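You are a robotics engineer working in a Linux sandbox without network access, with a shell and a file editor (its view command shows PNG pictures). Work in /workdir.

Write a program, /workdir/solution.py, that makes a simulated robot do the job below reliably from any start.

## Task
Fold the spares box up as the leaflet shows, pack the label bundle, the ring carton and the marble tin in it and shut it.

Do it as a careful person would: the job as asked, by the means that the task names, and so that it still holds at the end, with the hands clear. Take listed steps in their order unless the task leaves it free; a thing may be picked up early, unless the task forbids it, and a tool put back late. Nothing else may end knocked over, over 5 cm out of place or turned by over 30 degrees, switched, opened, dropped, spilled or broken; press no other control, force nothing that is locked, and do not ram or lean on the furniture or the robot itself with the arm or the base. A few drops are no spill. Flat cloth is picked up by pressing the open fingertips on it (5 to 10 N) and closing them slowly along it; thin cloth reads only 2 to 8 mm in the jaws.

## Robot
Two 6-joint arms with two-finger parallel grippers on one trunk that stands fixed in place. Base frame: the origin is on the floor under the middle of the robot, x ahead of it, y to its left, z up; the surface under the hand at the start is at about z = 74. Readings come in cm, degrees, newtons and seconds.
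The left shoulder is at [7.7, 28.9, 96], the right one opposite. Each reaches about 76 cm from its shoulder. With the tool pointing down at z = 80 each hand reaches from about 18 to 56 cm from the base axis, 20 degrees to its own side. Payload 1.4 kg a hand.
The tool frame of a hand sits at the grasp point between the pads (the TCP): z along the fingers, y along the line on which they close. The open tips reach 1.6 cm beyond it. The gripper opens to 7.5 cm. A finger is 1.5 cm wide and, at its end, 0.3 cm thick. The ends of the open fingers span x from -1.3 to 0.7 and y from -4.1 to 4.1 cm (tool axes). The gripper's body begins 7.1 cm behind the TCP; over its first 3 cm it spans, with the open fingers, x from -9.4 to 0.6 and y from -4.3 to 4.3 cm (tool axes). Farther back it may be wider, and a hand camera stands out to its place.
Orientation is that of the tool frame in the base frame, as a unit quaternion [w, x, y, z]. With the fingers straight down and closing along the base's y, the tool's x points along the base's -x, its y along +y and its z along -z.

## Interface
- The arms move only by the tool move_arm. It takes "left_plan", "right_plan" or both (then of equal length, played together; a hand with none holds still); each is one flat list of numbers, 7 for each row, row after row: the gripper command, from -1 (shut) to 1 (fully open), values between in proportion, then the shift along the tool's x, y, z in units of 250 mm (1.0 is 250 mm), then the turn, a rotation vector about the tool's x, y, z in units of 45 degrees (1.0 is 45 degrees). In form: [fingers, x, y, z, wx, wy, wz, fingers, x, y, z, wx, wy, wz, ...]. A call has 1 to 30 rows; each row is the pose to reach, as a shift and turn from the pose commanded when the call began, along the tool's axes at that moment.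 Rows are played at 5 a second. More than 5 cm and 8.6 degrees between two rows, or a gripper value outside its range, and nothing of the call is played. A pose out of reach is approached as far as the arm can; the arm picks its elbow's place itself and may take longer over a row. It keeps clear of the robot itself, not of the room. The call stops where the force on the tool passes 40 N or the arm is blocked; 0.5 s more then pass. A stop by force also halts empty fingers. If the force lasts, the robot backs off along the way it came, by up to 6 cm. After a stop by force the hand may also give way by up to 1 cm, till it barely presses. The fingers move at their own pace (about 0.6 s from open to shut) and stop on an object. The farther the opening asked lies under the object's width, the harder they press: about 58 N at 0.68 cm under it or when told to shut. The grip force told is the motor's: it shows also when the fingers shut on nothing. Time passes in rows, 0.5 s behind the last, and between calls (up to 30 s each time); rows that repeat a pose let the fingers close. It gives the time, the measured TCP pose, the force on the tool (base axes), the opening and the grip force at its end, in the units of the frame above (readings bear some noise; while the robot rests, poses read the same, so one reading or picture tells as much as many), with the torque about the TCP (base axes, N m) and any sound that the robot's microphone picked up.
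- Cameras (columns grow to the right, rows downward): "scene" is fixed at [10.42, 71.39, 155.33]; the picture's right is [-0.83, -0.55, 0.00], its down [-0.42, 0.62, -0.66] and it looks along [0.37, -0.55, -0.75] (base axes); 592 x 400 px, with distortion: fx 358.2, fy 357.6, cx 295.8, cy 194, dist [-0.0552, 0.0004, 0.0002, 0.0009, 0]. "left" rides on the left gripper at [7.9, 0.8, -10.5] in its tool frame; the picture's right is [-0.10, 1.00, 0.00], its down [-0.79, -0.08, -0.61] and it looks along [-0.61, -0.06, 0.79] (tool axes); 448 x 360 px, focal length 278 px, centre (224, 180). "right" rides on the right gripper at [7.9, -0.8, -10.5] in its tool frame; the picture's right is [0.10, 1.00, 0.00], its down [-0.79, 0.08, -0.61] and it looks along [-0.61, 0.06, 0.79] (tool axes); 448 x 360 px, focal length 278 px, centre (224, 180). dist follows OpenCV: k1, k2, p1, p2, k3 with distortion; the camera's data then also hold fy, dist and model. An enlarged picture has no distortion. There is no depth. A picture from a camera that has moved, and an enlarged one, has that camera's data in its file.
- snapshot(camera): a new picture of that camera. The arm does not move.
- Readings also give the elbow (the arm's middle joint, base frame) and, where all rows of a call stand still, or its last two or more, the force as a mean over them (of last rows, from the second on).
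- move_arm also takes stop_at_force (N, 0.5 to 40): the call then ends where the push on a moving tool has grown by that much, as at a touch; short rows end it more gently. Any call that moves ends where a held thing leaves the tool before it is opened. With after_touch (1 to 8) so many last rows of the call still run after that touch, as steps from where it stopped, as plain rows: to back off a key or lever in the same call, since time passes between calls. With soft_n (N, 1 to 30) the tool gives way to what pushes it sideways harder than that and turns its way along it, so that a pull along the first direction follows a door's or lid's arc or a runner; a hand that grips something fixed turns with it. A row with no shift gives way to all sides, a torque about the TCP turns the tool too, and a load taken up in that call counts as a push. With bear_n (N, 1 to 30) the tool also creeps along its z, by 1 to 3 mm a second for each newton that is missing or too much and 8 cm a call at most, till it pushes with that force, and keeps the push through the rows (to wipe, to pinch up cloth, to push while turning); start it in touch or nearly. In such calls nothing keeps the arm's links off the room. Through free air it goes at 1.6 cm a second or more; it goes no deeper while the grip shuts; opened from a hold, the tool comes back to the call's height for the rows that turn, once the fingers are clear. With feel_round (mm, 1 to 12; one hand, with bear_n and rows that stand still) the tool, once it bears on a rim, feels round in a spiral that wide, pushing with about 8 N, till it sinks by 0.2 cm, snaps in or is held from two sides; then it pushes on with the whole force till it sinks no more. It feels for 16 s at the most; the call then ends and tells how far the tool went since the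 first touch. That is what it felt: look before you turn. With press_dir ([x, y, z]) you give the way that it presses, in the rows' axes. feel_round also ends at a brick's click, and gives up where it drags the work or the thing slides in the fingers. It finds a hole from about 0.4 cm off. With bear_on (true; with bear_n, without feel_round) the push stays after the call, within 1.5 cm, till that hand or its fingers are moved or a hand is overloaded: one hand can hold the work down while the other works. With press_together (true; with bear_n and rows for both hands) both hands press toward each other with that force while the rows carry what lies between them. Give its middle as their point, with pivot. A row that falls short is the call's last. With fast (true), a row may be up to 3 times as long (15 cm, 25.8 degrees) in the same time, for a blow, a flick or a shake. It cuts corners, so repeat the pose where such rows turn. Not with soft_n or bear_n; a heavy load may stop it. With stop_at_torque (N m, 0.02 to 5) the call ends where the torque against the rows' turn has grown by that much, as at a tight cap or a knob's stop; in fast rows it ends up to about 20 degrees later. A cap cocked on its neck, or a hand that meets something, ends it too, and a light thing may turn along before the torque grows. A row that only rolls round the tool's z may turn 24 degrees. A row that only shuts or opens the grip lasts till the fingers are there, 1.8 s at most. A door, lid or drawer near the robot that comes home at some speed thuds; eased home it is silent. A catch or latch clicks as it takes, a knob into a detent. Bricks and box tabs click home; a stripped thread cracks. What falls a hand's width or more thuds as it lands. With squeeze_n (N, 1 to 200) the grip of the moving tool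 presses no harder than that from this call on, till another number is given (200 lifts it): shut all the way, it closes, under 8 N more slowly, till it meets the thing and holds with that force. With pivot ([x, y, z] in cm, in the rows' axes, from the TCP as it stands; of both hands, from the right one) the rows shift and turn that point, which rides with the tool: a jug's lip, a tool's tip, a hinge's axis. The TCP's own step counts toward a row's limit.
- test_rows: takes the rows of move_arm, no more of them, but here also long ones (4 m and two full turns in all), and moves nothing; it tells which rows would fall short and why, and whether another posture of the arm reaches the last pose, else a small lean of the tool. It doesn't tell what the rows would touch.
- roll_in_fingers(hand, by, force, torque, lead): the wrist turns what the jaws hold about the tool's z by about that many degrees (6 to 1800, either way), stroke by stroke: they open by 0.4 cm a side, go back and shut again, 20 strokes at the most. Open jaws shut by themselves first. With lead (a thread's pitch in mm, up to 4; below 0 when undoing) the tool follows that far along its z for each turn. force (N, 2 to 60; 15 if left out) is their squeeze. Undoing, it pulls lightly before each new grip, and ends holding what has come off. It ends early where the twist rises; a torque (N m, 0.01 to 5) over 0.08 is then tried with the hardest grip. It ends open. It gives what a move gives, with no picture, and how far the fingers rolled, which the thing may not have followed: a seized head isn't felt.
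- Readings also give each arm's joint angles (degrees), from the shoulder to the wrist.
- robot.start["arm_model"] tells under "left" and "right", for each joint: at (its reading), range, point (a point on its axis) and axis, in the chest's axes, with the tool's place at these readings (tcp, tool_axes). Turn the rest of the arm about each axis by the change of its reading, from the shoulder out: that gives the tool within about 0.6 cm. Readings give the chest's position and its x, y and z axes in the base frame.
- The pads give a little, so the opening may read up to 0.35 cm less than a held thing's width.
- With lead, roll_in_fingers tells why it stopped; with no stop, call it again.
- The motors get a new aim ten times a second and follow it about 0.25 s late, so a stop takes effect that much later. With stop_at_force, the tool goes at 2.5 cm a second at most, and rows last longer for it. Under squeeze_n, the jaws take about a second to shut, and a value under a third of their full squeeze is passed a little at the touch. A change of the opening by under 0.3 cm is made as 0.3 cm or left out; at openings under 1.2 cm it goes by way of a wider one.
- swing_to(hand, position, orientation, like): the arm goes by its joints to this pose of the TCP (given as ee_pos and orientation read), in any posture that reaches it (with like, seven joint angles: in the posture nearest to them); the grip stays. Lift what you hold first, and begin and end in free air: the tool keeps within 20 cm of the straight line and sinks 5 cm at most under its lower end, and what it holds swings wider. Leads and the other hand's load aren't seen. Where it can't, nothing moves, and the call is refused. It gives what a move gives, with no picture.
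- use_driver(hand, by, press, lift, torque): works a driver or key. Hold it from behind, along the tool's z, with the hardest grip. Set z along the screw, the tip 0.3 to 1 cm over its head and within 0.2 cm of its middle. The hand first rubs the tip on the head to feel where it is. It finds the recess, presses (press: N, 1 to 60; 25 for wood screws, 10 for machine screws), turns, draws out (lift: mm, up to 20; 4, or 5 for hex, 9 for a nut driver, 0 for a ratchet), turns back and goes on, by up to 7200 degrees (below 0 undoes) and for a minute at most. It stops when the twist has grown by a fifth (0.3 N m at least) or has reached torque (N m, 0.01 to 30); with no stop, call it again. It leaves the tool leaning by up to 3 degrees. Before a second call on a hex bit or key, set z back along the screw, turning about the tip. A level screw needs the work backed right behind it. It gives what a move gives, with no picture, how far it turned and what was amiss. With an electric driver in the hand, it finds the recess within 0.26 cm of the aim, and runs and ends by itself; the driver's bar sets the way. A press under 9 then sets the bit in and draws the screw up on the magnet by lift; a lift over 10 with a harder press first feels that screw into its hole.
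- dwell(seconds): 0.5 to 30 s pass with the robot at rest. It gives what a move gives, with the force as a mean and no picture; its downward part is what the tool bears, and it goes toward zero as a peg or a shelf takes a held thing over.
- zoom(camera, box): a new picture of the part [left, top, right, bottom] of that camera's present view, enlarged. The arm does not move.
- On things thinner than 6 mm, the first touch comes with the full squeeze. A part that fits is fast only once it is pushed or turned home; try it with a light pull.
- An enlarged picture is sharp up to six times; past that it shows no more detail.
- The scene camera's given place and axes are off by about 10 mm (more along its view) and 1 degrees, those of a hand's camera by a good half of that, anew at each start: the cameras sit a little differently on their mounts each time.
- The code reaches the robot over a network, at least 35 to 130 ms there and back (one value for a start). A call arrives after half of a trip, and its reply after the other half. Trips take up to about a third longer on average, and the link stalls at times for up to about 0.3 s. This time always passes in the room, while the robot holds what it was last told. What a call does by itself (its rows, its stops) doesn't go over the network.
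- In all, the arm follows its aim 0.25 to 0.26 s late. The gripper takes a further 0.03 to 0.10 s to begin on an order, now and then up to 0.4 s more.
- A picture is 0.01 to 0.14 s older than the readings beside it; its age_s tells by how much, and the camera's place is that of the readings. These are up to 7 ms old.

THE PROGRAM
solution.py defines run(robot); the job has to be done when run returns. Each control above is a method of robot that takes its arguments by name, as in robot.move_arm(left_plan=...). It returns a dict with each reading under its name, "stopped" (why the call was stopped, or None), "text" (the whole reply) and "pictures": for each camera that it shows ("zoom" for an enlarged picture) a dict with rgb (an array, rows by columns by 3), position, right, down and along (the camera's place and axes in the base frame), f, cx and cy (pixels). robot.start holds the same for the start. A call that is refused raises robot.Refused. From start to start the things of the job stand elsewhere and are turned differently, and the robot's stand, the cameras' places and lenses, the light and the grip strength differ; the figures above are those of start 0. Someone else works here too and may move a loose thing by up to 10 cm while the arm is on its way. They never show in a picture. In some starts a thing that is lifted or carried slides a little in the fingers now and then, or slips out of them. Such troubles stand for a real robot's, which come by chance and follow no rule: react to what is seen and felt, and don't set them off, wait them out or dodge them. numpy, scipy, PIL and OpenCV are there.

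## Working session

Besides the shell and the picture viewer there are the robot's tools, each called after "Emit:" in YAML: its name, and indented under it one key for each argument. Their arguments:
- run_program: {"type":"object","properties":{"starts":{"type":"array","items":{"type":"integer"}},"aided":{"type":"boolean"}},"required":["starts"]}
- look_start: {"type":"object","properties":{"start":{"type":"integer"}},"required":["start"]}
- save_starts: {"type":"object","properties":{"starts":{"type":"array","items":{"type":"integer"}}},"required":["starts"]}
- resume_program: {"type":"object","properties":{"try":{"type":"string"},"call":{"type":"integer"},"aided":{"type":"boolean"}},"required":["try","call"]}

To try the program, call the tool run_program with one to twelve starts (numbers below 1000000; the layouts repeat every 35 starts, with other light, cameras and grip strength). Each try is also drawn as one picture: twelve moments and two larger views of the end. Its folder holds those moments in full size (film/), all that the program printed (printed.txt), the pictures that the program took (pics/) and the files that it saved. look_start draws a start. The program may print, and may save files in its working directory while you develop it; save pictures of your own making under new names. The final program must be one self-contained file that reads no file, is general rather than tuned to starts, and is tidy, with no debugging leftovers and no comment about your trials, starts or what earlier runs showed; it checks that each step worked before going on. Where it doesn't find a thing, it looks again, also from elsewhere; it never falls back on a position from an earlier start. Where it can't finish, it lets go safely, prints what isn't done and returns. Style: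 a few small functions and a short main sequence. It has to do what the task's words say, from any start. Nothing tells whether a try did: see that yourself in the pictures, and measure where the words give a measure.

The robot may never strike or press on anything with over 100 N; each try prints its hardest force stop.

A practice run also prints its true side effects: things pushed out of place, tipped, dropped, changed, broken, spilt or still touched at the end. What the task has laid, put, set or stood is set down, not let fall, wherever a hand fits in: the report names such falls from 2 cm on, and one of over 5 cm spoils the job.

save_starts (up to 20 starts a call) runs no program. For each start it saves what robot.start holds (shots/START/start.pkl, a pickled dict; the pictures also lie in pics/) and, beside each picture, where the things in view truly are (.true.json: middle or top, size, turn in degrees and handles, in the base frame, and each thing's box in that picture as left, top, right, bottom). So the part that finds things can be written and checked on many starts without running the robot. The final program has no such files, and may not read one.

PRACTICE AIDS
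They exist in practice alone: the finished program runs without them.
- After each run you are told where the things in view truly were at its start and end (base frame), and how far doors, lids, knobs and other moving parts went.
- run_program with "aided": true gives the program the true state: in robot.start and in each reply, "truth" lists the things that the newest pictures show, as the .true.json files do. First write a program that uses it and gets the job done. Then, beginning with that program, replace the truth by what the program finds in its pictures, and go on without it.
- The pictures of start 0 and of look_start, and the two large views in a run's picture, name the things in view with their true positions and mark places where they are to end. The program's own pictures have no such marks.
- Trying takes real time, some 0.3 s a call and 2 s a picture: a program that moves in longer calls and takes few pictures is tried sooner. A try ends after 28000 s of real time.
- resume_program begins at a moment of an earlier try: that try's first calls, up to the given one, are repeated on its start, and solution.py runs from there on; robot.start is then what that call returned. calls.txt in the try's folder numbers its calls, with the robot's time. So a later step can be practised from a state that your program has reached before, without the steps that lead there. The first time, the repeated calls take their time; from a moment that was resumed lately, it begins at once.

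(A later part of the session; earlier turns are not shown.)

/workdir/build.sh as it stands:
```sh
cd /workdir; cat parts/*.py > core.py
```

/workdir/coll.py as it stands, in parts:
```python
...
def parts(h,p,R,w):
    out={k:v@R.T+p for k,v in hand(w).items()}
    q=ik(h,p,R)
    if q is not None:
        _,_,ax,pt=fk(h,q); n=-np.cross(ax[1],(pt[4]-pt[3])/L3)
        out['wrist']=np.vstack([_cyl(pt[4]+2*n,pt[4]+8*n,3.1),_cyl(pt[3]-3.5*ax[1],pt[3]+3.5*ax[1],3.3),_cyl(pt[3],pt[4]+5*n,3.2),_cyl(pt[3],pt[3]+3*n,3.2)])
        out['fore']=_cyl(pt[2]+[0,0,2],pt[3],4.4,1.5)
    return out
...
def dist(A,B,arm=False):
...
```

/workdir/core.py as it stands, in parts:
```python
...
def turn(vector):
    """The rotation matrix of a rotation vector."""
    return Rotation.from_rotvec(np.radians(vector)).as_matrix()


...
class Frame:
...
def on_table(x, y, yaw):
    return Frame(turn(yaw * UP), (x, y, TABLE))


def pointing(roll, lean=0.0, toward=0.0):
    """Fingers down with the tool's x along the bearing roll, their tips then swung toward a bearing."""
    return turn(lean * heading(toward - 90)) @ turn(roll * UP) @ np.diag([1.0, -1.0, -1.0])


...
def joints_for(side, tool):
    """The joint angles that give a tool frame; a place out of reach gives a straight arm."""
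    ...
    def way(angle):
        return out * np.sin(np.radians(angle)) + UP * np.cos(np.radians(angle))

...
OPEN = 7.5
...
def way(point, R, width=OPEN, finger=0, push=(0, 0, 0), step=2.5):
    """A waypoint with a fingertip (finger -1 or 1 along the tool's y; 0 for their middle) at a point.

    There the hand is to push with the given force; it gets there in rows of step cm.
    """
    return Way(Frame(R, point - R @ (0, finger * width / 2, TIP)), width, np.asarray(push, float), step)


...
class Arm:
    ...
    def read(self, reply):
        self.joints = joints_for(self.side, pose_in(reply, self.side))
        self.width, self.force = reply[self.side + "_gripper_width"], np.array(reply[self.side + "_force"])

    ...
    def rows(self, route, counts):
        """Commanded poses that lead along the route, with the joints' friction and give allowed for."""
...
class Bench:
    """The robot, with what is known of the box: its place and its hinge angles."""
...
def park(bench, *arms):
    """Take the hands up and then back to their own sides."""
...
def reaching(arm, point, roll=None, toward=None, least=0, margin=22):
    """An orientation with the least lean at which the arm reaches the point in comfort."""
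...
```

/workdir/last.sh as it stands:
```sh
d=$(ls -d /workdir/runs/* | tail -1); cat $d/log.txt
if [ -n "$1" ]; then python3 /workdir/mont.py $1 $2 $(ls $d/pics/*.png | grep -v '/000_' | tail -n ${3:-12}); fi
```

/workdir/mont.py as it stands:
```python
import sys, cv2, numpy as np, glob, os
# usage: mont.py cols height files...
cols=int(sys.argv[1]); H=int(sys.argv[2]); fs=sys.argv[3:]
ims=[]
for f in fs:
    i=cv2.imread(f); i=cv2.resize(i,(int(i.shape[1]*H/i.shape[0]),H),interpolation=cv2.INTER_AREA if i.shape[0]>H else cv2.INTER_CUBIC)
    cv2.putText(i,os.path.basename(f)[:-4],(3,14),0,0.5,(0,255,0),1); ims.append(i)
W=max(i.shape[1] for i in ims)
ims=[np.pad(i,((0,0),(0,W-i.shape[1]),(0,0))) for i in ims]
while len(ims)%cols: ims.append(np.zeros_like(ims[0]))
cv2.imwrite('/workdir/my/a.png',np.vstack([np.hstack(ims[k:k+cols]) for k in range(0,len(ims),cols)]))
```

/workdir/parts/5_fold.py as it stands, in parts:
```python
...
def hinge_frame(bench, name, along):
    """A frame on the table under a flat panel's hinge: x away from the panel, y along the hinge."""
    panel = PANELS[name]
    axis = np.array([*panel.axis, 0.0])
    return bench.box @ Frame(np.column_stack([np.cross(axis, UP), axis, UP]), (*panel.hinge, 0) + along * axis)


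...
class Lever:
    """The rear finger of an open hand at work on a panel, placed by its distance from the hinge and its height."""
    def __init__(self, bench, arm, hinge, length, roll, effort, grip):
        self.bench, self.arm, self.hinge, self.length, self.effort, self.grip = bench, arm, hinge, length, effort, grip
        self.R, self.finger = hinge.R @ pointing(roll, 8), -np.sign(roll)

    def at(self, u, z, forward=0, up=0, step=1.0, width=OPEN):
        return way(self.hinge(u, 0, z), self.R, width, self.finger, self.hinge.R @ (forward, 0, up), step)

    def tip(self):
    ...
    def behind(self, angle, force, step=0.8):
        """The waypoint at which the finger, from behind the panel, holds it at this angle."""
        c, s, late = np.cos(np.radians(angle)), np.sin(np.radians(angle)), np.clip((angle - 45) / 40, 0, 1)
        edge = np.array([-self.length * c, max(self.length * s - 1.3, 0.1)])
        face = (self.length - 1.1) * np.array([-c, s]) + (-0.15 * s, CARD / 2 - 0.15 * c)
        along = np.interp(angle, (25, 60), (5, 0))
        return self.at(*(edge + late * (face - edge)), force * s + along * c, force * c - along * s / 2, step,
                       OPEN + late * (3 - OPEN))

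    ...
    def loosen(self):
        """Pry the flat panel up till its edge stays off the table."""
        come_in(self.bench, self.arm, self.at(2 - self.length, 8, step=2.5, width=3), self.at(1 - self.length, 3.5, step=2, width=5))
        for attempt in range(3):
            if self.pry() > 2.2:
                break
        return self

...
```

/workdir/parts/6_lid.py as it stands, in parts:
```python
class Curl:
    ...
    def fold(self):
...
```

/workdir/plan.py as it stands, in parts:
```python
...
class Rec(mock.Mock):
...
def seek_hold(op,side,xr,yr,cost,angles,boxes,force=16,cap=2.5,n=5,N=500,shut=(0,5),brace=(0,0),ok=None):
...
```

```bash
cd /workdir && ./last.sh 4 240 16
```

```text
('wing', 1) -88.75227697227268
177 run l 11.1,21.9,8.9 e-0.1,-0.1,-0.4 F2,-0,0 w7.3 [38.5,14.4 2] rbe=84 rs=89
see  
179 pin l 11.3,22.1,-0.3 e-0.3,0.1,-0.4 F-0,0,14 w7.3 
180 pry l 11.0,22.2,-0.5 e0.0,0.2,-0.6 F4,1,15 w6.0 
181 pry l 10.6,22.2,-0.2 e-0.4,0.2,-0.7 F6,1,16 w6.0 rlw=11
183 pry l 10.1,22.2,0.4 e-0.8,0.2,-0.8 F3,-0,15 w4.5 [38.4,14.4 2] rlw=8
185 pry l 9.6,22.2,1.2 e-0.7,0.2,-0.8 F1,0,10 w3.7 lbe=82
187 pry l 12.2,22.2,-0.2 e0.4,0.2,-0.5 F-1,0,10 w7.4 
188 pin l 11.6,22.2,-0.4 e-0.0,0.2,-0.4 F1,1,16 w7.4 
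189 pry l 11.0,22.3,-0.4 e-0.0,0.3,-0.5 F6,0,15 w5.7 
190 pry l 10.6,22.3,-0.2 e-0.7,0.3,-0.7 F5,1,16 w5.6 rlw=18
192 pry l 10.5,22.4,0.4 e-0.6,0.4,-0.8 F4,1,14 w4.1 [38.1,14.2 3] rlw=26
194 pry l 10.2,22.4,1.4 e-0.3,0.4,-0.6 F1,1,9 w4.1 rlw=44
196 pry l 9.4,22.2,2.1 e-0.3,0.2,-0.3 F-2,1,15 w4.1 rlw=64
198 pry l 12.7,22.3,-0.1 e0.6,0.3,-0.4 F-1,1,10 w7.5 rlw=26
199 close l 11.6,22.5,0.1 e1.1,0.5,-0.3 F5,1,8 w5.5 [38.1,14.3 3] 
201 close l 10.9,22.4,0.4 e0.9,0.4,-0.3 F5,1,6 w4.3 
203 close l 10.0,22.3,1.0 e0.9,0.3,0.1 F5,1,9 w4.0 [37.6,14.1 3] rlw=39
205 close l 9.5,22.3,1.4 e1.0,0.3,0.7 F1,-1,14 w4.0 [37.5,14.2 3] rlw=53
207 fold l 12.6,22.2,1.5 e1.0,0.2,-0.1 F-4,-0,0 w7.3 rlw=30
208 pin l 7.6,22.3,0.1 e-0.5,0.3,-0.4 F0,-1,5 w7.3 [37.1,14.1 5] rlw=28
209 close l 7.3,22.4,0.5 e0.2,0.4,-0.4 F4,1,8 w5.6 [36.8,14.0 6] rlw=39
211 close l 6.5,22.4,1.1 e0.1,0.4,-0.2 F3,1,8 w4.6 [36.5,13.8 8] rlw=50
213 close l 6.3,22.4,1.2 e0.7,0.4,0.2 F5,-1,8 w4.2 [36.3,13.7 8] rlw=48
215 close l 6.2,22.2,1.0 e1.0,0.2,0.3 F0,0,13 w4.0 [36.0,13.8 8] rlw=44
217 close l 6.5,22.3,0.5 e1.4,0.3,0.0 F0,-0,12 w4.0 rlw=31
219 fold l 9.8,22.4,7.3 e0.8,0.4,0.0 F-4,-0,1 w7.5 [35.8,13.8 8] 
see  
 {'ls': 89, 'fw': 90, 'lbe': 82, 'wt': 90, 'rs': 89, 'lfe': 90, 'iw': 90, 'rbe': 84, 'rfe': 90, 'rlw': 31}
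CK wings 220
```

```bash
cd /workdir && cat parts/2_vis.py
```

```text
# ---------------------------------------------------------------- the box's shape

CARD = 0.27
Panel = namedtuple("Panel", "parent hinge axis corners")


def both(corners):
    """Complete the corners of a panel that is symmetric about the box's middle line."""
    return corners + [(-x, y) for x, y in reversed(corners)]


def box_panels():
    """The blank's panels in flat box coordinates, each after its parent; -1 is the near side."""
    panels = {
        "floor": Panel(None, (0, 0), (1, 0), both([(10.15, -7.9), (10.15, 7.9)])),
        "front": Panel("floor", (0, -7.9), (-1, 0), both([(10.2, -13.23), (10.2, -7.9)])),
        "top": Panel("front", (0, -13.23), (-1, 0), both([(9.95, -13.92), (9.95, -13.23)])),
        "inner": Panel("top", (0, -13.92), (-1, 0), both(
            [(3.9, -19.1), (4.1, -19.4), (7.1, -19.4), (7.3, -19.1), (9.7, -19.1), (9.93, -13.92)])),
        "back": Panel("floor", (0, 7.9), (1, 0), both([(10.1, 7.9), (10.1, 13.19)])),
        "lid": Panel("back", (0, 13.19), (1, 0), both([(9.7, 13.19), (9.7, 27.92)])),
        "flap": Panel("lid", (0, 27.92), (1, 0), both([(9.3, 27.92), (8.3, 32.35)])),
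    }
    ear = [(10.4, 7.57), (15.3, 7.57), (15.3, 11.5), (14.3, 13.45), (10.4, 13.45)]
    wing = [(9.7, 13.7), (11.3, 14.6), (12.8, 16.3), (14.15, 18.6), (14.15, 25.4), (9.7, 27.2)]
    for s in (-1, 1):
        side = [(10.15, -7.57), (15.45, -7.57), (15.45, 7.57), (10.15, 7.57)]
        panels["side", s] = Panel("floor", (s * 10.15, 0), (0, -s), [(s * x, y) for x, y in side][::s])
        panels["wing", s] = Panel("lid", (s * 9.7, 0), (0, -s), [(s * x, y) for x, y in wing][::s])
        for e in (-1, 1):
            panels["ear", s, e] = Panel(("side", s), (0, e * 7.57), (e, 0), [(s * x, e * y) for x, y in ear][::s * e])
    return panels


PANELS = box_panels()


def folded(angles):
    """For each panel, the frame that takes its flat coordinates to where these hinge angles put it."""
    frames = {None: Frame()}
    for name, panel in PANELS.items():
        R, pivot = turn(angles.get(name, 0) * np.array([*panel.axis, 0.0])), np.array([*panel.hinge, CARD / 2])
        frames[name] = frames[panel.parent] @ Frame(R, pivot - R @ pivot)
    return frames


def within(points, corners, margin=0.0):
    """Which flat points lie in a panel, taken as convex and grown by a margin."""
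    hull = cv2.convexHull(np.float32(corners))[:, 0]
    sides = np.roll(hull, -1, axis=0) - hull
    outward = np.c_[sides[:, 1], -sides[:, 0]] / np.linalg.norm(sides, axis=1)[:, None]
    return np.all(points[:, :2] @ outward.T - (hull * outward).sum(1) < margin, axis=1)


def cut_edges(step=0.5):
    """Points along the blank's cut edges: their panels' numbers, flat places and outward normals."""
    found = []
    for number, (name, panel) in enumerate(PANELS.items()):
        corners = np.array(panel.corners)
        for a, b in zip(corners, np.roll(corners, -1, axis=0)):
            length = np.linalg.norm(b - a)
            count, normal = round(length / step), np.array([b[1] - a[1], a[0] - b[0]]) / length
            found += [(number, *(a + (b - a) * (k + 0.5) / count), 0, *normal, 0) for k in range(count if length > 0.5 else 0)]
    found = np.array(found)
    beyond = found[:, 1:4] + 0.05 * found[:, 4:]
    found = found[~np.any([within(beyond, panel.corners) & (found[:, 0] != number)
                           for number, panel in enumerate(PANELS.values())], axis=0)]
    return found[:, 0].astype(int), found[:, 1:4] + CARD / 2 * UP, found[:, 4:]


EDGE_PANEL, EDGE_POINT, EDGE_NORMAL = cut_edges()


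def place_points(frames, owners, points):
    names = list(PANELS)
    R, t = np.array([frames[name].R for name in names]), np.array([frames[name].t for name in names])
    return np.einsum("nij,nj->ni", R[owners], points) + t[owners]


def first_panel(frames, eye, points, margin=0.0):
    """For rays from the eye through points: the nearest panel met (-1 for none) and where (1 is at the point)."""
    nearest, depth = np.full(len(points), -1), np.full(len(points), np.inf)
    for number, (name, panel) in enumerate(PANELS.items()):
        start, rays = frames[name].inv(eye), (points - eye) @ frames[name].R
        share = (CARD / 2 - start[2]) / np.where(abs(rays[:, 2]) < 1e-6, 1e-6, rays[:, 2])
        met = (share > 0) & (share < depth) & within(start + share[:, None] * rays, panel.corners, margin)
        nearest[met], depth[met] = number, share[met]
    return nearest, depth


# ---------------------------------------------------------------- pictures

def stated_camera(picture):
    return Frame(np.column_stack([picture["right"], picture["down"], picture["along"]]), picture["position"])


def pixels(picture, points):
    """Where points, given in the camera's frame, show in its picture."""
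    x, y = (points[..., k] / np.maximum(points[..., 2], 0.1) for k in (0, 1))
    if "dist" in picture:
        k1, k2, p1, p2, k3 = picture["dist"]
        r = np.minimum(x * x + y * y, 2)
        gain = 1 + r * (k1 + r * (k2 + r * k3))
        x, y = x * gain + 2 * p1 * x * y + p2 * (r + 2 * x * x), y * gain + p1 * (r + 2 * y * y) + 2 * p2 * x * y
    return np.stack([picture["f"] * x + picture["cx"], picture.get("fy", picture["f"]) * y + picture["cy"]], -1)


def sample(image, at, border=cv2.BORDER_CONSTANT):
    at = at.astype(np.float32)
    return cv2.remap(image, at[..., 0], at[..., 1], cv2.INTER_LINEAR, borderMode=border)


def shades(picture):
    """The picture's log brightness, and where it is brown as card and table are, not grey as the robot is."""
    rgb = cv2.GaussianBlur(picture["rgb"].astype(np.float32), (0, 0), 0.8) + 4
    brown = (rgb[..., 0] - rgb[..., 2]) / (rgb[..., 0] + rgb[..., 2]) > 0.13
    return np.log(rgb[..., 0] + rgb[..., 1]), cv2.erode(brown.astype(np.float32), np.ones((3, 3)))


def slopes(light, brown, blur, floor):
    """The direction in which the brightness grows, weakened where it hardly changes."""
    slope = np.dstack(np.gradient(cv2.GaussianBlur(light, (0, 0), blur)))
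    return (slope * (brown / (np.linalg.norm(slope, axis=-1) + floor))[..., None]).astype(np.float32)


def rim(frames, eye):
    """The cut edges that the eye sees against the table: their panels, flat points and flat outward normals."""
    eyes = np.array([frames[name].inv(eye) for name in PANELS])[EDGE_PANEL] - EDGE_POINT
    facing = np.sign(eyes[:, 2]) * np.where((eyes * EDGE_NORMAL).sum(1) > 0, -1, 1)
    points = EDGE_POINT + np.outer(facing, UP) * CARD / 2
    free = first_panel(frames, eye, place_points(frames, EDGE_PANEL, EDGE_POINT + 0.45 * EDGE_NORMAL))[0] < 0
    return EDGE_PANEL[free], points[free], EDGE_NORMAL[free]


def search_blank(picture, camera):
    """The place of the flat blank that fits the picture best, and how well (0 to 1)."""
    scale, half = 1.5, 57
    x, y = np.meshgrid(np.arange(-10, 100, 1 / scale), np.arange(-45, 75, 1 / scale), indexing="ij")
    at = pixels(picture, camera.inv(np.dstack([x, y, np.full_like(x, TABLE)])))
    light, brown = shades(picture)
    slope = slopes(sample(light, at, cv2.BORDER_REPLICATE), sample(brown, at), 0.8, 0.06)
    _, points, normals = rim(folded({}), 100 * UP)
    found = []
    for yaw in range(-180, 180, 3):
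        stencil, R = np.zeros((2 * half + 1, 2 * half + 1, 2), np.float32), turn(yaw * UP)
        cells = np.round(points @ R.T * scale).astype(int) + half
        np.add.at(stencil, (cells[:, 0], cells[:, 1]), -(normals @ R.T)[:, :2])
        score = sum(cv2.filter2D(slope[..., k], -1, stencil[..., k], borderType=cv2.BORDER_CONSTANT) for k in (0, 1))
        found.append((score.max() / len(points), x.flat[score.argmax()], y.flat[score.argmax()], yaw))
    score, *place = max(found)
    return on_table(*place), score


def nudged(frame, change):
    return Frame(turn(change[3:6]) @ frame.R, frame.t + change[:3])


def in_picture(picture, camera, frames, edges):
    """Pixels of edge points and the outward normals there."""
    owners, points, normals = edges
    at, on, out = (pixels(picture, camera.inv(place_points(frames, owners, points + 0.1 * shift)))
                   for shift in (0, np.cross(UP, normals), normals))
    across = (on - at)[:, ::-1] * (1, -1)
    across /= np.linalg.norm(across, axis=1, keepdims=True) + 1e-9
    return at, across * np.sign(((out - at) * across).sum(1))[:, None]


def edge_offsets(light, brown, at, across, reach):
    """How far along each normal the picture falls from bright to dark, and where it clearly does."""
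    steps = np.arange(-reach - 2, reach + 2.1, 0.5)
    lines = at[:, None] + steps[:, None] * across[:, None]
    values, usable, steps = sample(light, lines), sample(brown, lines) > 0.9, steps[2:-2]
    fall = np.where(usable[:, :-4] & usable[:, 4:], values[:, :-4] - values[:, 4:], 0)
    best = (fall * (1 - 0.5 * (steps / (reach + 1)) ** 2))[:, 1:-1].argmax(1) + 1
    a, b, c = (fall[np.arange(len(best)), best + k] for k in (-1, 0, 1))
    return steps[best] + 0.25 * np.clip((a - c) / np.minimum(a - 2 * b + c, -1e-6), -2, 2), (b > 0.07) & (a > 0) & (c > 0)


def aim_camera(picture, camera, sweep=10):
    """Turn a roughly known camera (box frame) till the flat blank's outline lies on the picture's edges."""
    slope = slopes(*shades(picture), 3, 0.02)[..., ::-1].copy()
    frames = folded({})
    edges = [part[::2] for part in rim(frames, camera.t)]
    swings = [(i, j) for i in range(-sweep, sweep + 1) for j in range(-sweep, sweep + 1)]
    found = []
    for twist in range(-8, 9, 2):
        R = camera.R @ turn([(i, j, twist) for i, j in swings])
        across = in_picture(picture, Frame(camera.R @ turn(twist * UP), camera.t), frames, edges)[1]
        score = -(sample(slope, pixels(picture, (edges[1] - camera.t) @ R)) * across).sum((1, 2))
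        found.append((score.max(), R[score.argmax()]))
    return Frame(max(found, key=lambda item: item[0])[1], camera.t)


def fit_edges(picture, model, spread, reaches):
    """Fit the numbers that model turns into (camera in the box frame, panel frames) to the picture's edges.

    They are expected near zero, within spread. Gives them, their information matrix and the matched points' panels.
    """
    light, brown = shades(picture)
    x, prior = np.zeros(len(spread)), np.diag(1.0 / np.square(spread))
    for reach in reaches:
        camera, frames = model(x)
        edges = rim(frames, camera.t)
        at, across = in_picture(picture, camera, frames, edges)
        offset, clear = edge_offsets(light, brown, at, across, reach)
        owners, points, target, across = edges[0][clear], edges[1][clear], ((at * across).sum(1) + offset)[clear], across[clear]

        def miss(x):
            camera, frames = model(x)
            return (pixels(picture, camera.inv(place_points(frames, owners, points))) * across).sum(1) - target

        error = miss(x)
        slope = np.array([(miss(x + 0.01 * step) - error) / 0.01 for step in np.eye(len(x))]).T
        change = np.zeros(len(x))
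        for _ in range(5):
            weight = 0.25 / (1 + ((error + slope @ change) / (reach / 3)) ** 2) ** 2
            information = (slope.T * weight) @ slope
            change = -np.linalg.solve(information + prior, (slope.T * weight) @ error + prior @ x)
        x = x + change
    return x, information, owners[abs(miss(x)) < 1.5]


def fingertip_pixels(pictures):
    """Where the two open fingertips show: they stay grey while the brown ground behind them changes."""
    rgb = np.array([picture["rgb"] for picture in pictures], np.float32)
    tint = cv2.GaussianBlur(np.percentile(rgb[..., 0] - rgb[..., 2], 70, axis=0), (0, 0), 0.7)
    tips = []
    for columns in (slice(85, 205), slice(240, 360)):
        part = tint[95:215, columns]
        grey = part < (np.median(part[:15]) + np.percentile(part, 3)) / 2.4
        labels = cv2.connectedComponents(grey.astype(np.uint8))[1]
        rows, cols = np.nonzero(labels == np.bincount(labels[-1][labels[-1] > 0]).argmax())
        tips.append((cols[rows < rows.min() + 5].mean() + columns.start, rows.min() + 95))
    return np.array(tips)
```

```bash
cd /workdir && cat plan.py t7.py mock.py; wc -l coll.py
```

```text
import os,sys,pickle,itertools; os.chdir('/workdir/tmp'); sys.path.insert(0,'/workdir')
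sys.argv=['mock.py']; import core,coll,mock; from dev import *; D.verbose=False; K0=core.STIFFNESS.copy()
from scipy.spatial import cKDTree
core.STIFFNESS[:]=1e9
np.set_printoptions(precision=1,suppress=True,linewidth=200)
import dev
class Rec(mock.Mock):
    def move_arm(s,left_plan=None,right_plan=None,**k):
        for h,v in (('left',left_plan),('right',right_plan)):
            if v is None: continue
            p0,R0=s.P[h]
            for r in np.reshape(v,(-1,7)): s.P[h]=(p0+R0@r[1:4]*25,R0@turn(r[4:]*45)); s.w[h]=(r[0]+1)*3.75; s.rows.append((h,*s.P[h],s.w[h]))
        return s.reply()
def cloud(h,p,R,w): return np.vstack(list(coll.parts(h,p,R,w).values()))
def chest(h,p,R,w):
    X=np.vstack([v for k,v in coll.parts(h,p,R,w).items() if k!='fore']); Y=X[(X[:,2]>83)&(X[:,2]<92.5)]; return Y[:,0].min() if len(Y) else 99
def sweep(op,box,ff=0,zmax=8.5):
    core.STIFFNESS[:]=K0 if ff else 1e9
    r=Rec(13); r.rows=[]; b=Bench(r); b.box=box; park(b,b.left,b.right); r.rows=[]; op(b); k=next(i for i,x in enumerate(r.rows) if (x[1]+TIP*x[2][:,2])[2]<TABLE+zmax); rows=r.rows[k:]
    X=coll.trees([coll.split(*x) for x in rows[::2]])
    w=min(rows,key=lambda x:leeway(x[0],Frame(x[2],x[1]))); T=Frame(w[2],w[1])
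    if leeway(w[0],T)<5: print(joints_for(w[0],T).round(),box.inv(w[1]),end='')
    return X,leeway(w[0],T),min(chest(*x) for x in rows),b
def card(angles,box):
    F=folded(angles); P=[]
    for n,p in PANELS.items():
        c=np.array(p.corners); g=np.stack(np.meshgrid(np.arange(c[:,0].min(),c[:,0].max(),.5),np.arange(c[:,1].min(),c[:,1].max(),.5),[CARD/2]),-1).reshape(-1,3); P.append(F[n](g[within(g,p.corners,.01)]))
    P=np.vstack(P); return box(P[P[:,2]>.6])
def best_hold(op,side,xs,ys,rolls,cost,angles,boxes,widths=(5,),n=4,cap=3,force=16):
    S=[sweep(op,B) for B in boxes]; SF=[sweep(op,B,1)[0] for B in boxes]; print('leeway',[round(s[1]) for s in S],'chest',[round(float(s[2]),1) for s in S]); out=[]
    K=[cKDTree(np.vstack([card(a,B) for a in angles]+[np.zeros((1,3))])) for B in boxes]
    for x,y,roll,w in itertools.product(xs,ys,rolls,widths):
        d=[];L=[]
        for (t,_,_,b),B,k,tf in zip(S,boxes,K,SF):
            arm=getattr(b,side); p=B(x,y,CARD); R=reaching(arm,p,roll+B.yaw,roll+B.yaw+180); T=way(p,R,w).tool; L.append(round(np.degrees(np.arccos(min(1,-R[2,2])))))
            if leeway(side,T)<8 or L[-1]>40: break
            X=cloud(side,T.t,T.R,w)[::3]
            if k.query(X,distance_upper_bound=1)[0].min()<.9 or chest(side,T.t,T.R,w)<16: break
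            arm.goal=way(p,R,w,push=-force*UP); arm.joints=joints_for(side,T); arm.command=T; arm.slack[:]=0; C=arm.rows([arm.goal],[1])[-1][0]; Y=coll.split(side,C.t,C.R,w); X=coll.split(side,T.t,T.R,w)
            d.append(min(coll.gap(u,Z) for u,Z in ((t,X),(tf,Y))))
        else: out.append((round(float(min(min(d),cap)-cost(x,y,roll,w,L)),2),round(float(min(d)),1),(x,y),roll,w,L))
    for o in sorted(out,reverse=True)[:n]: print('  ',o)
DY=[0]
def seek_hold(op,side,xr,yr,cost,angles,boxes,force=16,cap=2.5,n=5,N=500,shut=(0,5),brace=(0,0),ok=None):
    S=[sweep(op,B) for B in boxes]; SF=[sweep(op,B,1)[0] for B in boxes]; print('leeway',[round(s[1]) for s in S],'chest',[round(float(s[2]),1) for s in S])
    K=[cKDTree(np.vstack([card(a,B) for a in angles]+[np.zeros((1,3))])) for B in boxes]; rng=np.random.default_rng(0); seen={}
    def val(c):
        x,y,roll,lean,tw,w=c; d=[]; L=[]
        for (t,_,_,b),B,k,tf in zip(S,boxes,K,SF):
            arm=getattr(b,side); p=B(x,y+DY[0],CARD); R=reaching(arm,p,roll+B.yaw,B.yaw+(roll+180 if w else tw),lean); T=way(p,R,w).tool; L.append(round(np.degrees(np.arccos(min(1,-R[2,2])))))
            if leeway(side,T)<8 or L[-1]>42: return None
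            X=coll.split(side,T.t,T.R,w); P=coll.parts(side,T.t,T.R,w)
            if k.query(X[0][::3],distance_upper_bound=1.3)[0].min()<1.1 or chest(side,T.t,T.R,w)<17 or min(P['cam'][:,2].min(),P['body'][:,2].min())<TABLE+3: return None
            if ok and not ok(B.inv(X[0])): return None
            arm.goal=way(p,R,w,push=(*brace,-force)); arm.joints=joints_for(side,T); arm.command=T; arm.slack[:]=0; C=arm.rows([arm.goal],[1])[-1][0]
            if leeway(side,C)<3: return None
            d.append(min(coll.gap(t,X),coll.gap(tf,coll.split(side,C.t,C.R,w),arm=True)))
        return round(float(min(min(d),cap)+.05*min(d)-cost(x,y,roll,w,L)),2),round(float(min(d)),1),L
    for i in range(N):
        good=sorted((v,c) for c,v in seen.items() if v)[::-1][:6]
        if i<N*.45 or not good: c=(rng.integers(xr[0],xr[1]+1),rng.integers(yr[0],yr[1]+1),rng.integers(36)*10,rng.integers(8)*5,rng.integers(36)*10,rng.choice(shut))
        else:
            c=np.array(good[rng.integers(len(good))][1])+rng.integers(-1,2,6)*[1,1,10,5,10,0]; c[:2]=np.clip(c[:2],(xr[0],yr[0]),(xr[1],yr[1])); c[3]=max(c[3],0)
        c=[int(v) for v in c]; c[4]*=(c[5]==0); c=tuple(c)
        if c not in seen: seen[c]=val(c)
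    for v,c in sorted((v,c) for c,v in seen.items() if v)[::-1][:n]: print('  ',v,'xy,roll,lean,toward,w',c)
from plan import *
boxes=[on_table(37.5,11,0),on_table(38,15,0)]
A={('side',-1):80,('side',1):80,**{('ear',s,e):84 for s in(-1,1) for e in (-1,1)}}
DY[0]=0.3
def ok(X):
    X=X[(X[:,2]<5.5)&(abs(X[:,0])<10)]; return np.all(X[:,1]>-13.92-0.2*X[:,2]-0.35)
for al,xr in ((8,(2,9)),(5.6,(2,9)),(-8,(-9,-2)),(-5.6,(-9,-2))):
    print('right at x',-al)
    op=lambda b:Lever(b,b.right,hinge_frame(b,'inner',al),5.3,90,4.8,10.5).loosen().fold(75,1)
    seek_hold(op,'left',xr,(-14,-14),lambda x,y,r,w,L:0.02*max(L),[A],boxes,16,N=700,shut=(0,),ok=ok,n=4)
"""kinematic stand-in for the robot: checks reach, row sizes, hand-hand, hand-chest and hand-table clearance"""
import sys,pickle,json,os,glob,importlib.util,numpy as np
from scipy.spatial.transform import Rotation as Rot
sys.path.insert(0,'/workdir')
from kin import *; import coll
class Refused(Exception): pass
class Mock:
    Refused=Refused
    def __init__(s,n,start=None):
        s.start=start or pickle.load(open(f'/workdir/shots/{n}/start.pkl','rb')); s.pics=pickle.load(open(f'/workdir/shots/{n}/start.pkl','rb'))['pictures']
        T={}
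        for f in glob.glob(f'/workdir/shots/{n}/pics/*.true.json'):
            t=json.load(open(f)); T.update({x['name']:x for x in (t if isinstance(t,list) else t['things'])})
        s.start['truth']=list(T.values()); s._n=0; s.P={}; s.w={}
        for h in BASE:
            q=s.start[h+'_orientation']; s.P[h]=(np.array(s.start[h+'_ee_pos']),Rot.from_quat([*q[1:],q[0]]).as_matrix()); s.w[h]=s.start[h+'_gripper_width']
    def reply(s):
        r={k:v for k,v in s.start.items()}; r['text']=''; r['stopped']=None
        for h in BASE:
            q=Rot.from_matrix(s.P[h][1]).as_quat(); r[h+'_ee_pos']=list(s.P[h][0]); r[h+'_orientation']=[q[3],*q[:3]]; r[h+'_gripper_width']=s.w[h]
        return r
    def move_arm(s,left_plan=None,right_plan=None,**kw):
        s._n+=1; pl={h:np.reshape(v,(-1,7)) for h,v in (('left',left_plan),('right',right_plan)) if v is not None}
        P0=dict(s.P); bad={}
        def note(k,v,*a):
            if k not in bad or v<bad[k][0]: bad[k]=(round(float(v),1),*a)
        n=len(next(iter(pl.values())))
        for i in range(n):
            for h,v in pl.items():
                p0,R0=P0[h]; p=p0+R0@v[i,1:4]*25; R=R0@Rot.from_rotvec(v[i,4:]*np.pi/4).as_matrix()
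                if np.linalg.norm(p-s.P[h][0])>5.001 or np.degrees(Rot.from_matrix(s.P[h][1].T@R).magnitude())>8.6: note('STEP '+h,-1,i)
                s.P[h]=(p,R); s.w[h]=(v[i,0]+1)*3.75
                m=margin(h,p,R)
                if m<2: note('limit '+h,m,i,np.round(p,0),None if ik(h,p,R) is None else ik(h,p,R).round())
            if i%2 and i<n-1: continue
            A={h:coll.parts(h,*s.P[h],s.w[h]) for h in BASE}
            d=coll.dist(A['left'],A['right'],bool(os.environ.get('FF')))
            if d[0]<float(os.environ.get("GAP",1.2)): note('hands',d[0],i,*d[1:])
            for h in pl:
                for k,X in A[h].items():
                    if k[0]!='f' or k=='fore':
                        if X[:,2].min()<75.5 and not os.environ.get("FF"): note('table '+h,X[:,2].min()-74,i,k)
                    Y=X[(abs(X[:,1])<42)&(X[:,2]>83)&(X[:,2]<93)]
                    if len(Y) and Y[:,0].min()<16.2 and k!='fore': note('chest '+h,Y[:,0].min(),i,k,Y[Y[:,0].argmin()].round())
        for k,v in bad.items(): print('call',s._n,k,*v)
        return s.reply()
    def snapshot(s,camera): s._n+=1; r=s.reply(); r['pictures']={camera:s.pics[camera]}; return r
    def zoom(s,camera,box): return s.snapshot(camera)
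    def dwell(s,seconds): s._n+=1; return s.reply()
if __name__=='__main__':
    os.makedirs('/workdir/tmp',exist_ok=True); os.chdir('/workdir/tmp')
    for n in sys.argv[1:]:
        sp=importlib.util.spec_from_file_location('solution','/workdir/solution.py'); m=importlib.util.module_from_spec(sp); sp.loader.exec_module(m)
        r=Mock(int(n)); m.run(r); print('start',n,'calls',r._n)
47 coll.py
```

```bash
cd /workdir && sed -i 's/OPEN + late \* (3 - OPEN))/np.interp(angle, (45, 85, 140, 170), (OPEN, 3, 3, 2)))/' parts/5_fold.py && : > parts/6_lid.py && sh build.sh && cat > t9.py <<'E'
from plan import *
boxes=[on_table(37,2,0),on_table(37.5,5,0)]
A={('side',-1):90,('side',1):90,'front':90,'top':90,'inner':90,**{('ear',s,e):86 for s in(-1,1) for e in (-1,1)}}
import sys
k=int(os.environ['K'])
W={('wing',1):95,('wing',-1):95}
cases=[(('wing',1),-20.5,90,(-7,3),(3,0),{}),(('wing',1),-20.5,-90,(-7,3),(3,0),{}),(('wing',-1),20.5,90,(-2,7),(-3,0),{}),(('wing',-1),20.5,-90,(-2,7),(-3,0),{}),
('flap',0,90,(-6,6),(0,4),W),('flap',0,-90,(-6,6),(0,4),W),('flap',-4,90,(-6,6),(0,4),{}),('flap',-4,-90,(-6,6),(0,4),{})]
name,al,roll,xr,brace,B=cases[k]
print(name,al,roll)
op=lambda b:Lever(b,b.left,hinge_frame(b,name,al),4.45,roll,4,9).loosen().fold(172,1)
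seek_hold(op,'right',xr,(18,21) if name!='flap' else (19,22),lambda x,y,r,w,L:0.06*max(L)+(0.15*abs(x-al)-0.1*(y-20) if name=='flap' else 0.15*abs(y-20.5)),[{**A,**B}],boxes,16,N=500,shut=(0,),n=3,brace=brace)
E
nproc; for k in 0 1 2 3 4 5 6 7; do (K=$k python3 t9.py > tmp/o$k.txt 2>&1 &) ; done; sleep 100; cat tmp/o[0-7].txt
```

```text
2
('wing', 1) -20.5 90
leeway [18, 18] chest [39.1, 39.6]
   (1.54, 3.3, [15, 15]) xy,roll,lean,toward,w (-7, 19, 350, 15, 70, 0)
   (1.49, 2.9, [10, 13]) xy,roll,lean,toward,w (-7, 18, 350, 10, 70, 0)
   (1.49, 2.8, [15, 18]) xy,roll,lean,toward,w (-7, 20, 350, 15, 80, 0)
('wing', 1) -20.5 -90
leeway [16, 16] chest [39.1, 39.6]
   (1.42, 3.8, [20, 20]) xy,roll,lean,toward,w (-7, 20, 360, 20, 40, 0)
   (1.37, 2.9, [15, 15]) xy,roll,lean,toward,w (-7, 18, 360, 15, 40, 0)
   (1.31, 2.9, [15, 21]) xy,roll,lean,toward,w (-7, 20, 360, 15, 40, 0)
('wing', -1) 20.5 90
leeway [22, 19] chest [17.8, 18.3]
   (-3.5, -2.0, [20, 20]) xy,roll,lean,toward,w (-2, 19, 350, 20, 60, 0)
   (-3.51, -2.0, [20, 23]) xy,roll,lean,toward,w (-2, 20, 350, 20, 70, 0)
   (-3.52, -2.0, [20, 23]) xy,roll,lean,toward,w (-2, 20, 350, 20, 60, 0)
('wing', -1) 20.5 -90
leeway [14, 14] chest [17.7, 18.2]
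   (-1.34, 1.3, [33, 39]) xy,roll,lean,toward,w (7, 18, 180, 15, 60, 0)
   (-1.38, 1.4, [35, 41]) xy,roll,lean,toward,w (7, 18, 180, 20, 60, 0)
   (-1.38, 1.3, [34, 40]) xy,roll,lean,toward,w (7, 18, 180, 25, 60, 0)
flap 0 90
[  -0.   12.  141.   27.   -8. -176.] [-2.4 25.   5.1][  13.   12.  127.   43.   -9. -117.] [-1.7 25.4  9.9][  -1.   12.  141.   27.  -12. -176.] [-3.  23.4  5.1][  13.   12.  127.   43.   -9. -117.] [-1.7 25.4  9.9]leeway [-58, 1] chest [24.0, 24.7]
   (-3.51, -1.9, [21, 27]) xy,roll,lean,toward,w (0, 21, 130, 15, 60, 0)
   (-3.51, -1.9, [21, 27]) xy,roll,lean,toward,w (0, 21, 130, 0, 70, 0)
   (-3.53, -1.9, [19, 25]) xy,roll,lean,toward,w (0, 20, 130, 10, 60, 0)
flap 0 -90
leeway [40, 39] chest [26.5, 27.0]
   (0.44, 2.8, [35, 35]) xy,roll,lean,toward,w (0, 19, 350, 35, 90, 0)
   (0.44, 2.8, [35, 35]) xy,roll,lean,toward,w (0, 19, 350, 35, 80, 0)
   (0.43, 2.5, [35, 35]) xy,roll,lean,toward,w (0, 19, 340, 35, 80, 0)
flap -4 90
[  -0.    4.  150.   25.   -8. -176.] [-6.5 25.   5. ][  15.    4.  136.   42.   -9. -117.] [-5.6 25.5  9.9][  -1.    5.  150.   25.  -12. -176.] [-7.  23.6  5. ][  15.    4.  136.   42.   -9. -117.] [-5.6 25.5  9.9]leeway [-58, 1] chest [20.0, 20.7]
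   (-1.48, 2.7, [36, 42]) xy,roll,lean,toward,w (6, 19, 180, 15, 70, 0)
   (-1.8, 2.0, [36, 42]) xy,roll,lean,toward,w (5, 20, 170, 15, 70, 0)
   (-1.88, 1.9, [35, 41]) xy,roll,lean,toward,w (5, 19, 180, 20, 70, 0)
flap -4 -90
leeway [44, 42] chest [22.5, 23.0]
   (0.44, 2.8, [35, 35]) xy,roll,lean,toward,w (-4, 19, 350, 35, 90, 0)
   (0.44, 2.7, [35, 35]) xy,roll,lean,toward,w (-4, 19, 350, 35, 70, 0)
   (0.43, 2.5, [35, 35]) xy,roll,lean,toward,w (-4, 19, 350, 35, 60, 0)
```

```bash
cd /workdir && python3 - <<'E'
p='parts/5_fold.py'; s=open(p).read()
s=s.replace('''        self.R, self.finger = hinge.R @ pointing(roll, 8), -np.sign(roll)

    def at(self, u, z, forward=0, up=0, step=1.0, width=OPEN):
        return way(self.hinge(u, 0, z), self.R, width, self.finger, self.hinge.R @ (forward, 0, up), step)
''','''        self.roll, self.finger = roll, -np.sign(roll)

    def at(self, u, z, forward=0, up=0, step=1.0, width=OPEN, lean=8):
        return way(self.hinge(u, 0, z), self.hinge.R @ pointing(self.roll, lean), width, self.finger, self.hinge.R @ (forward, 0, up), step)
''')
s=s.replace("np.interp(angle, (45, 85, 140, 170), (OPEN, 3, 3, 2)))","np.interp(angle, (45, 85, 140, 170), (OPEN, 3, 3, 2)), np.interp(angle, (85, 160), (8, 28)))")
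open(p,'w').write(s)
E
sh build.sh; for k in 3 5; do (K=$k python3 t9.py > tmp/o$k.txt 2>&1 &) ; done; sleep 30; cat tmp/o[35].txt
```

```text
('wing', -1) 20.5 -90
leeway [7, 7] chest [17.7, 18.2]
   (-0.76, 1.8, [35, 38]) xy,roll,lean,toward,w (7, 18, 170, 35, 60, 0)
   (-0.94, 1.6, [32, 38]) xy,roll,lean,toward,w (7, 18, 170, 20, 60, 0)
   (-0.95, 1.7, [33, 39]) xy,roll,lean,toward,w (7, 18, 170, 30, 60, 0)
flap 0 -90
leeway [40, 39] chest [26.5, 26.9]
   (0.75, 2.9, [30, 30]) xy,roll,lean,toward,w (0, 19, 350, 30, 70, 0)
   (0.63, 3.6, [30, 30]) xy,roll,lean,toward,w (-1, 19, 350, 30, 70, 0)
   (0.59, 2.9, [30, 30]) xy,roll,lean,toward,w (-1, 19, 340, 30, 70, 0)
```

```bash
cd /workdir && cat coll.py | head -50; cat > t10.py <<'E'
from plan import *
B=on_table(37.5,4,0)
core.STIFFNESS[:]=K0
r=Rec(13); r.rows=[]; b=Bench(r); b.box=B; park(b,b.left,b.right); r.rows=[]
Lever(b,b.left,hinge_frame(b,('wing',-1),20.5),4.45,-90,4,9).loosen().fold(172,1); rows=r.rows[10::2]
for c in [(6,20,300,25,70),(6,20,270,25,70),(6,20,330,25,60),(7,20,250,30,60),(7,19,200,30,60),(7,20,300,25,100)]:
    x,y,roll,lean,tw=c; arm=b.right; p=B(x,y,CARD); R=reaching(arm,p,roll,tw,lean); T=way(p,R,0).tool
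    arm.goal=way(p,R,0,push=(-3,0,-16)); arm.joints=joints_for('right',T); arm.command=T; arm.slack[:]=0; C=arm.rows([arm.goal],[1])[-1][0]
    d=min((coll.dist(coll.parts(*q),coll.parts('right',C.t,C.R,0),True),i) for i,q in enumerate(rows))
    print(c,round(np.degrees(np.arccos(-R[2,2]))),d,len(rows),B.inv(rows[d[1]][1]),B.inv(C.t),joints_for('right',C))
E
python3 t10.py
```

```text
import numpy as np
from kin import *
from scipy.spatial import cKDTree
def _box(x,y,z,d=0.7):
    g=[np.linspace(a,b,max(2,int((b-a)/d)+2)) for a,b in (x,y,z)]
    return np.stack(np.meshgrid(*g),-1).reshape(-1,3)
def _cyl(a,b,r,d=0.8):
    a,b=np.array(a,float),np.array(b,float); z=(b-a)/np.linalg.norm(b-a); x=np.cross(z,[0.3,0.5,0.81]); x/=np.linalg.norm(x); y=np.cross(z,x)
    t=np.linspace(0,2*np.pi,int(6.3*r/d)+3,endpoint=False); s=np.linspace(0,1,int(np.linalg.norm(b-a)/d)+2)
    return (a+s[:,None,None]*(b-a)+r*(np.cos(t)[None,:,None]*x+np.sin(t)[None,:,None]*y)).reshape(-1,3)
H=[0,1,2.5,4.5,6,7,7.6]; XB=[-.7,-1.9,-3.2,-5,-7,-9.6,-9.6]; TH=[.25,.42,.7,1.5,2.1,2.4,2.4]
def finger(w,s):
    P=[]
    for h in np.linspace(0,7.6,20):
        xs=np.linspace(np.interp(h,H,XB),0.6,int((0.6-np.interp(h,H,XB))/0.5)+2)
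        for y in (0,np.interp(h,H,TH)): P+=[(x,s*(w/2+y),1.6-h) for x in xs]
    return np.array(P)
_c={}
def hand(w):
    w=round(w*4)/4
    if w not in _c: _c[w]=dict(fp=finger(w,1),fm=finger(w,-1),body=np.vstack([_box((-9.5,.6),(-4.3,4.3),(-8.7,-7.1)),_box((-9.6,.6),(-2.4-w/2,2.4+w/2),(-7.1,-6)),_cyl((-4.43,0,-8.7),(-4.43,0,-18.5),2.9),_box((-9.5,-7.3),(-1.7,1.7),(-11,-8.7))]),
        cam=np.vstack([_box((7.2,10.2),(-2,2),(-13.4,-10.4)),_cyl((-1.5,0,-12),(8,0,-12),.5)]))
    return _c[w]
def parts(h,p,R,w):
    out={k:v@R.T+p for k,v in hand(w).items()}
    q=ik(h,p,R)
    if q is not None:
        _,_,ax,pt=fk(h,q); n=-np.cross(ax[1],(pt[4]-pt[3])/L3)
        out['wrist']=np.vstack([_cyl(pt[4]+2*n,pt[4]+8*n,3.1),_cyl(pt[3]-3.5*ax[1],pt[3]+3.5*ax[1],3.3),_cyl(pt[3],pt[4]+5*n,3.2),_cyl(pt[3],pt[3]+3*n,3.2)])
        out['fore']=_cyl(pt[2]+[0,0,2],pt[3],4.4,1.5)
    return out
ARM=('wrist','fore'); PAD=2.0
def dist(A,B,arm=False):
    best=(99,)
    for k,a in A.items():
        t=cKDTree(a)
        for l,b in B.items():
            if arm and not (k in ARM or l in ARM): continue
            d=t.query(b,distance_upper_bound=best[0]+PAD+.1)[0].min()-PAD*(k in ARM or l in ARM)
            if d<best[0]: best=(d,k,l)
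    return best
def split(h,p,R,w):
    P=parts(h,p,R,w); return np.vstack([v for k,v in P.items() if k not in ARM]),np.vstack([v for k,v in P.items() if k in ARM])
def trees(L):
    return [cKDTree(np.unique((np.vstack([x[i] for x in L])/.5).round(),axis=0)*.5) for i in (0,1)]
def gap(T,X,top=6,arm=False):
    return min(top,*[T[i].query(X[j][::3],distance_upper_bound=top+PAD)[0].min()-PAD*(i or j) for i in (0,1) for j in (0,1) if i or j or not arm])
(6, 20, 300, 25, 70) 40 ((np.float64(-1.9520823234411633), 'cam', 'wrist'), 10) 46 [-2.3 20.6  6. ] [-1.9 11.7 -8.4] [ 57.3  77.2  55.3  31.3  12.2 -58.1]
(6, 20, 270, 25, 70) 43 ((np.float64(-1.9776118518379477), 'cam', 'wrist'), 10) 46 [-2.3 20.6  6. ] [-1.8 11.8 -8.2] [ 55.4  78.3  52.7  29.9  12.6 -29.9]
(6, 20, 330, 25, 60) 34 ((np.float64(-1.95168270888164), 'cam', 'wrist'), 10) 46 [-2.3 20.6  6. ] [-1.9 12.2 -8.4] [ 60.1  78.2  53.8  36.5   6.3 -88.3]
(7, 20, 250, 30, 60) 45 ((np.float64(-1.929076328035209), 'cam', 'wrist'), 12) 46 [-2.2 20.6  6.6] [-1.1 11.8 -8.6] [ 55.5  78.6  53.3  26.6   6.4 -12.8]
(7, 19, 200, 30, 60) 42 ((np.float64(0.5588333208169458), 'cam', 'fore'), 13) 46 [-2.1 20.7  6.9] [-0.6 11.  -8.1] [51.2 78.8 52.2 29.9  6.3 31.2]
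(7, 20, 300, 25, 100) 49 ((np.float64(2.639629012941845), 'cam', 'fore'), 8) 46 [-2.7 21.   4.9] [ -0.4  10.9 -10.3] [ 48.9  95.4  23.   52.1  33.6 -58.5]
```

```bash
cd /workdir && cat > t9.py <<'E'
from plan import *
boxes=[on_table(37,1,0),on_table(37.5,4,0)]
A={('side',-1):90,('side',1):90,'front':90,'top':90,'inner':90,**{('ear',s,e):86 for s in(-1,1) for e in (-1,1)}}
k=int(os.environ['K'])
if k==0:
    op=lambda b:Lever(b,b.left,hinge_frame(b,('wing',-1),21),4.45,-90,3.6,8).loosen().fold(172,1)
    seek_hold(op,'right',(-3,8),(14,19),lambda x,y,r,w,L:0.06*max(L)+0.1*abs(y-21),[A],boxes,14,N=800,shut=(0,),n=4,brace=(-2,0))
    op=lambda b:Lever(b,b.left,hinge_frame(b,('wing',-1),24),4.45,-90,3.6,8).loosen().fold(172,1)
    seek_hold(op,'right',(-3,8),(14,19),lambda x,y,r,w,L:0.06*max(L)+0.1*abs(y-21),[A],boxes,14,N=800,shut=(0,),n=4,brace=(-2,0))
else:
    import core
    def at(self, u, z, forward=0, up=0, step=1.0, width=OPEN, lean=8):
        return way(self.hinge(u, 0, z), self.hinge.R @ turn((20,0,0))@pointing(self.roll, min(lean,15)), width, self.finger, self.hinge.R @ (forward, 0, up), step)
    Lever.at=at
    op=lambda b:Lever(b,b.right,hinge_frame(b,('wing',-1),19.5),4.45,-90,3.6,8).loosen().fold(172,1)
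    seek_hold(op,'left',(-3,8),(17,25),lambda x,y,r,w,L:0.03*max(L)+0.15*abs(y-19.5),[A],boxes,14,N=800,shut=(0,),n=4,brace=(-2,0))
E
for k in 0 1; do (K=$k python3 t9.py > tmp/o$k.txt 2>&1 &) ; done; sleep 60; cat tmp/o[01].txt
```

```text
leeway [7, 7] chest [17.8, 18.2]
   (0.33, 2.6, [24, 30]) xy,roll,lean,toward,w (7, 16, 160, 0, 50, 0)
   (0.29, 2.6, [23, 29]) xy,roll,lean,toward,w (7, 15, 160, 5, 50, 0)
   (0.28, 2.4, [20, 26]) xy,roll,lean,toward,w (7, 14, 160, 5, 40, 0)
   (0.27, 3.4, [24, 30]) xy,roll,lean,toward,w (8, 15, 160, 15, 50, 0)
leeway [6, 8] chest [17.7, 18.3]
   (0.59, 3.4, [20, 23]) xy,roll,lean,toward,w (0, 14, 190, 20, 80, 0)
   (0.58, 3.2, [20, 23]) xy,roll,lean,toward,w (1, 14, 190, 20, 70, 0)
   (0.57, 3.5, [25, 25]) xy,roll,lean,toward,w (0, 15, 190, 25, 80, 0)
   (0.56, 3.1, [25, 25]) xy,roll,lean,toward,w (1, 15, 190, 25, 70, 0)
leeway [32, 6] chest [18.0, 18.5]
   (1.8, 2.6, [20, 20]) xy,roll,lean,toward,w (8, 21, 270, 20, 260, 0)
   (1.8, 2.6, [20, 20]) xy,roll,lean,toward,w (8, 21, 260, 20, 260, 0)
   (1.8, 2.5, [25, 25]) xy,roll,lean,toward,w (7, 20, 260, 25, 260, 0)
   (1.8, 2.5, [20, 20]) xy,roll,lean,toward,w (8, 21, 270, 20, 250, 0)
```

```bash
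cd /workdir && cat > t9.py <<'E'
from plan import *
boxes=[on_table(37,1,0),on_table(37.5,4,0)]
A={('side',-1):90,('side',1):90,'front':90,'top':90,'inner':90,**{('ear',s,e):86 for s in(-1,1) for e in (-1,1)}}
k=int(os.environ['K'])
if k==0:
    op=lambda b:Lever(b,b.left,hinge_frame(b,('wing',1),-20.5),4.45,90,3.6,8).loosen().fold(172,1)
    seek_hold(op,'right',(-7,3),(15,21),lambda x,y,r,w,L:0.06*max(L)+0.1*abs(y-21),[{**A,('wing',-1):100}],boxes,14,N=800,shut=(0,),n=4,brace=(2,0))
else:
    op=lambda b:Lever(b,b.left,hinge_frame(b,'flap',-1),4.45,-90,5,10).loosen().fold(172,1)
    seek_hold(op,'right',(-4,2),(19,21),lambda x,y,r,w,L:0.06*max(L)+0.1*abs(x+1)-0.2*(y-19),[{**A,('wing',-1):100,('wing',1):100}],boxes,18,N=800,shut=(0,),n=4,brace=(0,4))
E
for k in 0 1; do (K=$k python3 t9.py > tmp/o$k.txt 2>&1 &) ; done; sleep 35; cat tmp/o[01].txt
```

```text
[ -1.  64.  61.  83.  -1. -91.] [ 6.3 20.3  3.6]leeway [6, 5] chest [40.8, 41.3]
   (1.43, 2.7, [10, 10]) xy,roll,lean,toward,w (-4, 15, 350, 10, 60, 0)
   (1.39, 2.5, [10, 10]) xy,roll,lean,toward,w (-4, 15, 350, 10, 70, 0)
   (1.2, 4.1, [15, 15]) xy,roll,lean,toward,w (-4, 15, 350, 15, 60, 0)
   (1.17, 3.5, [15, 15]) xy,roll,lean,toward,w (-4, 15, 350, 15, 70, 0)
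leeway [42, 40] chest [25.5, 25.9]
   (0.93, 2.5, [30, 30]) xy,roll,lean,toward,w (-4, 21, 130, 30, 60, 0)
   (0.93, 2.5, [30, 30]) xy,roll,lean,toward,w (-4, 21, 130, 30, 50, 0)
   (0.83, 2.7, [30, 30]) xy,roll,lean,toward,w (-3, 20, 130, 30, 60, 0)
   (0.83, 2.7, [30, 30]) xy,roll,lean,toward,w (-3, 20, 130, 30, 50, 0)
```

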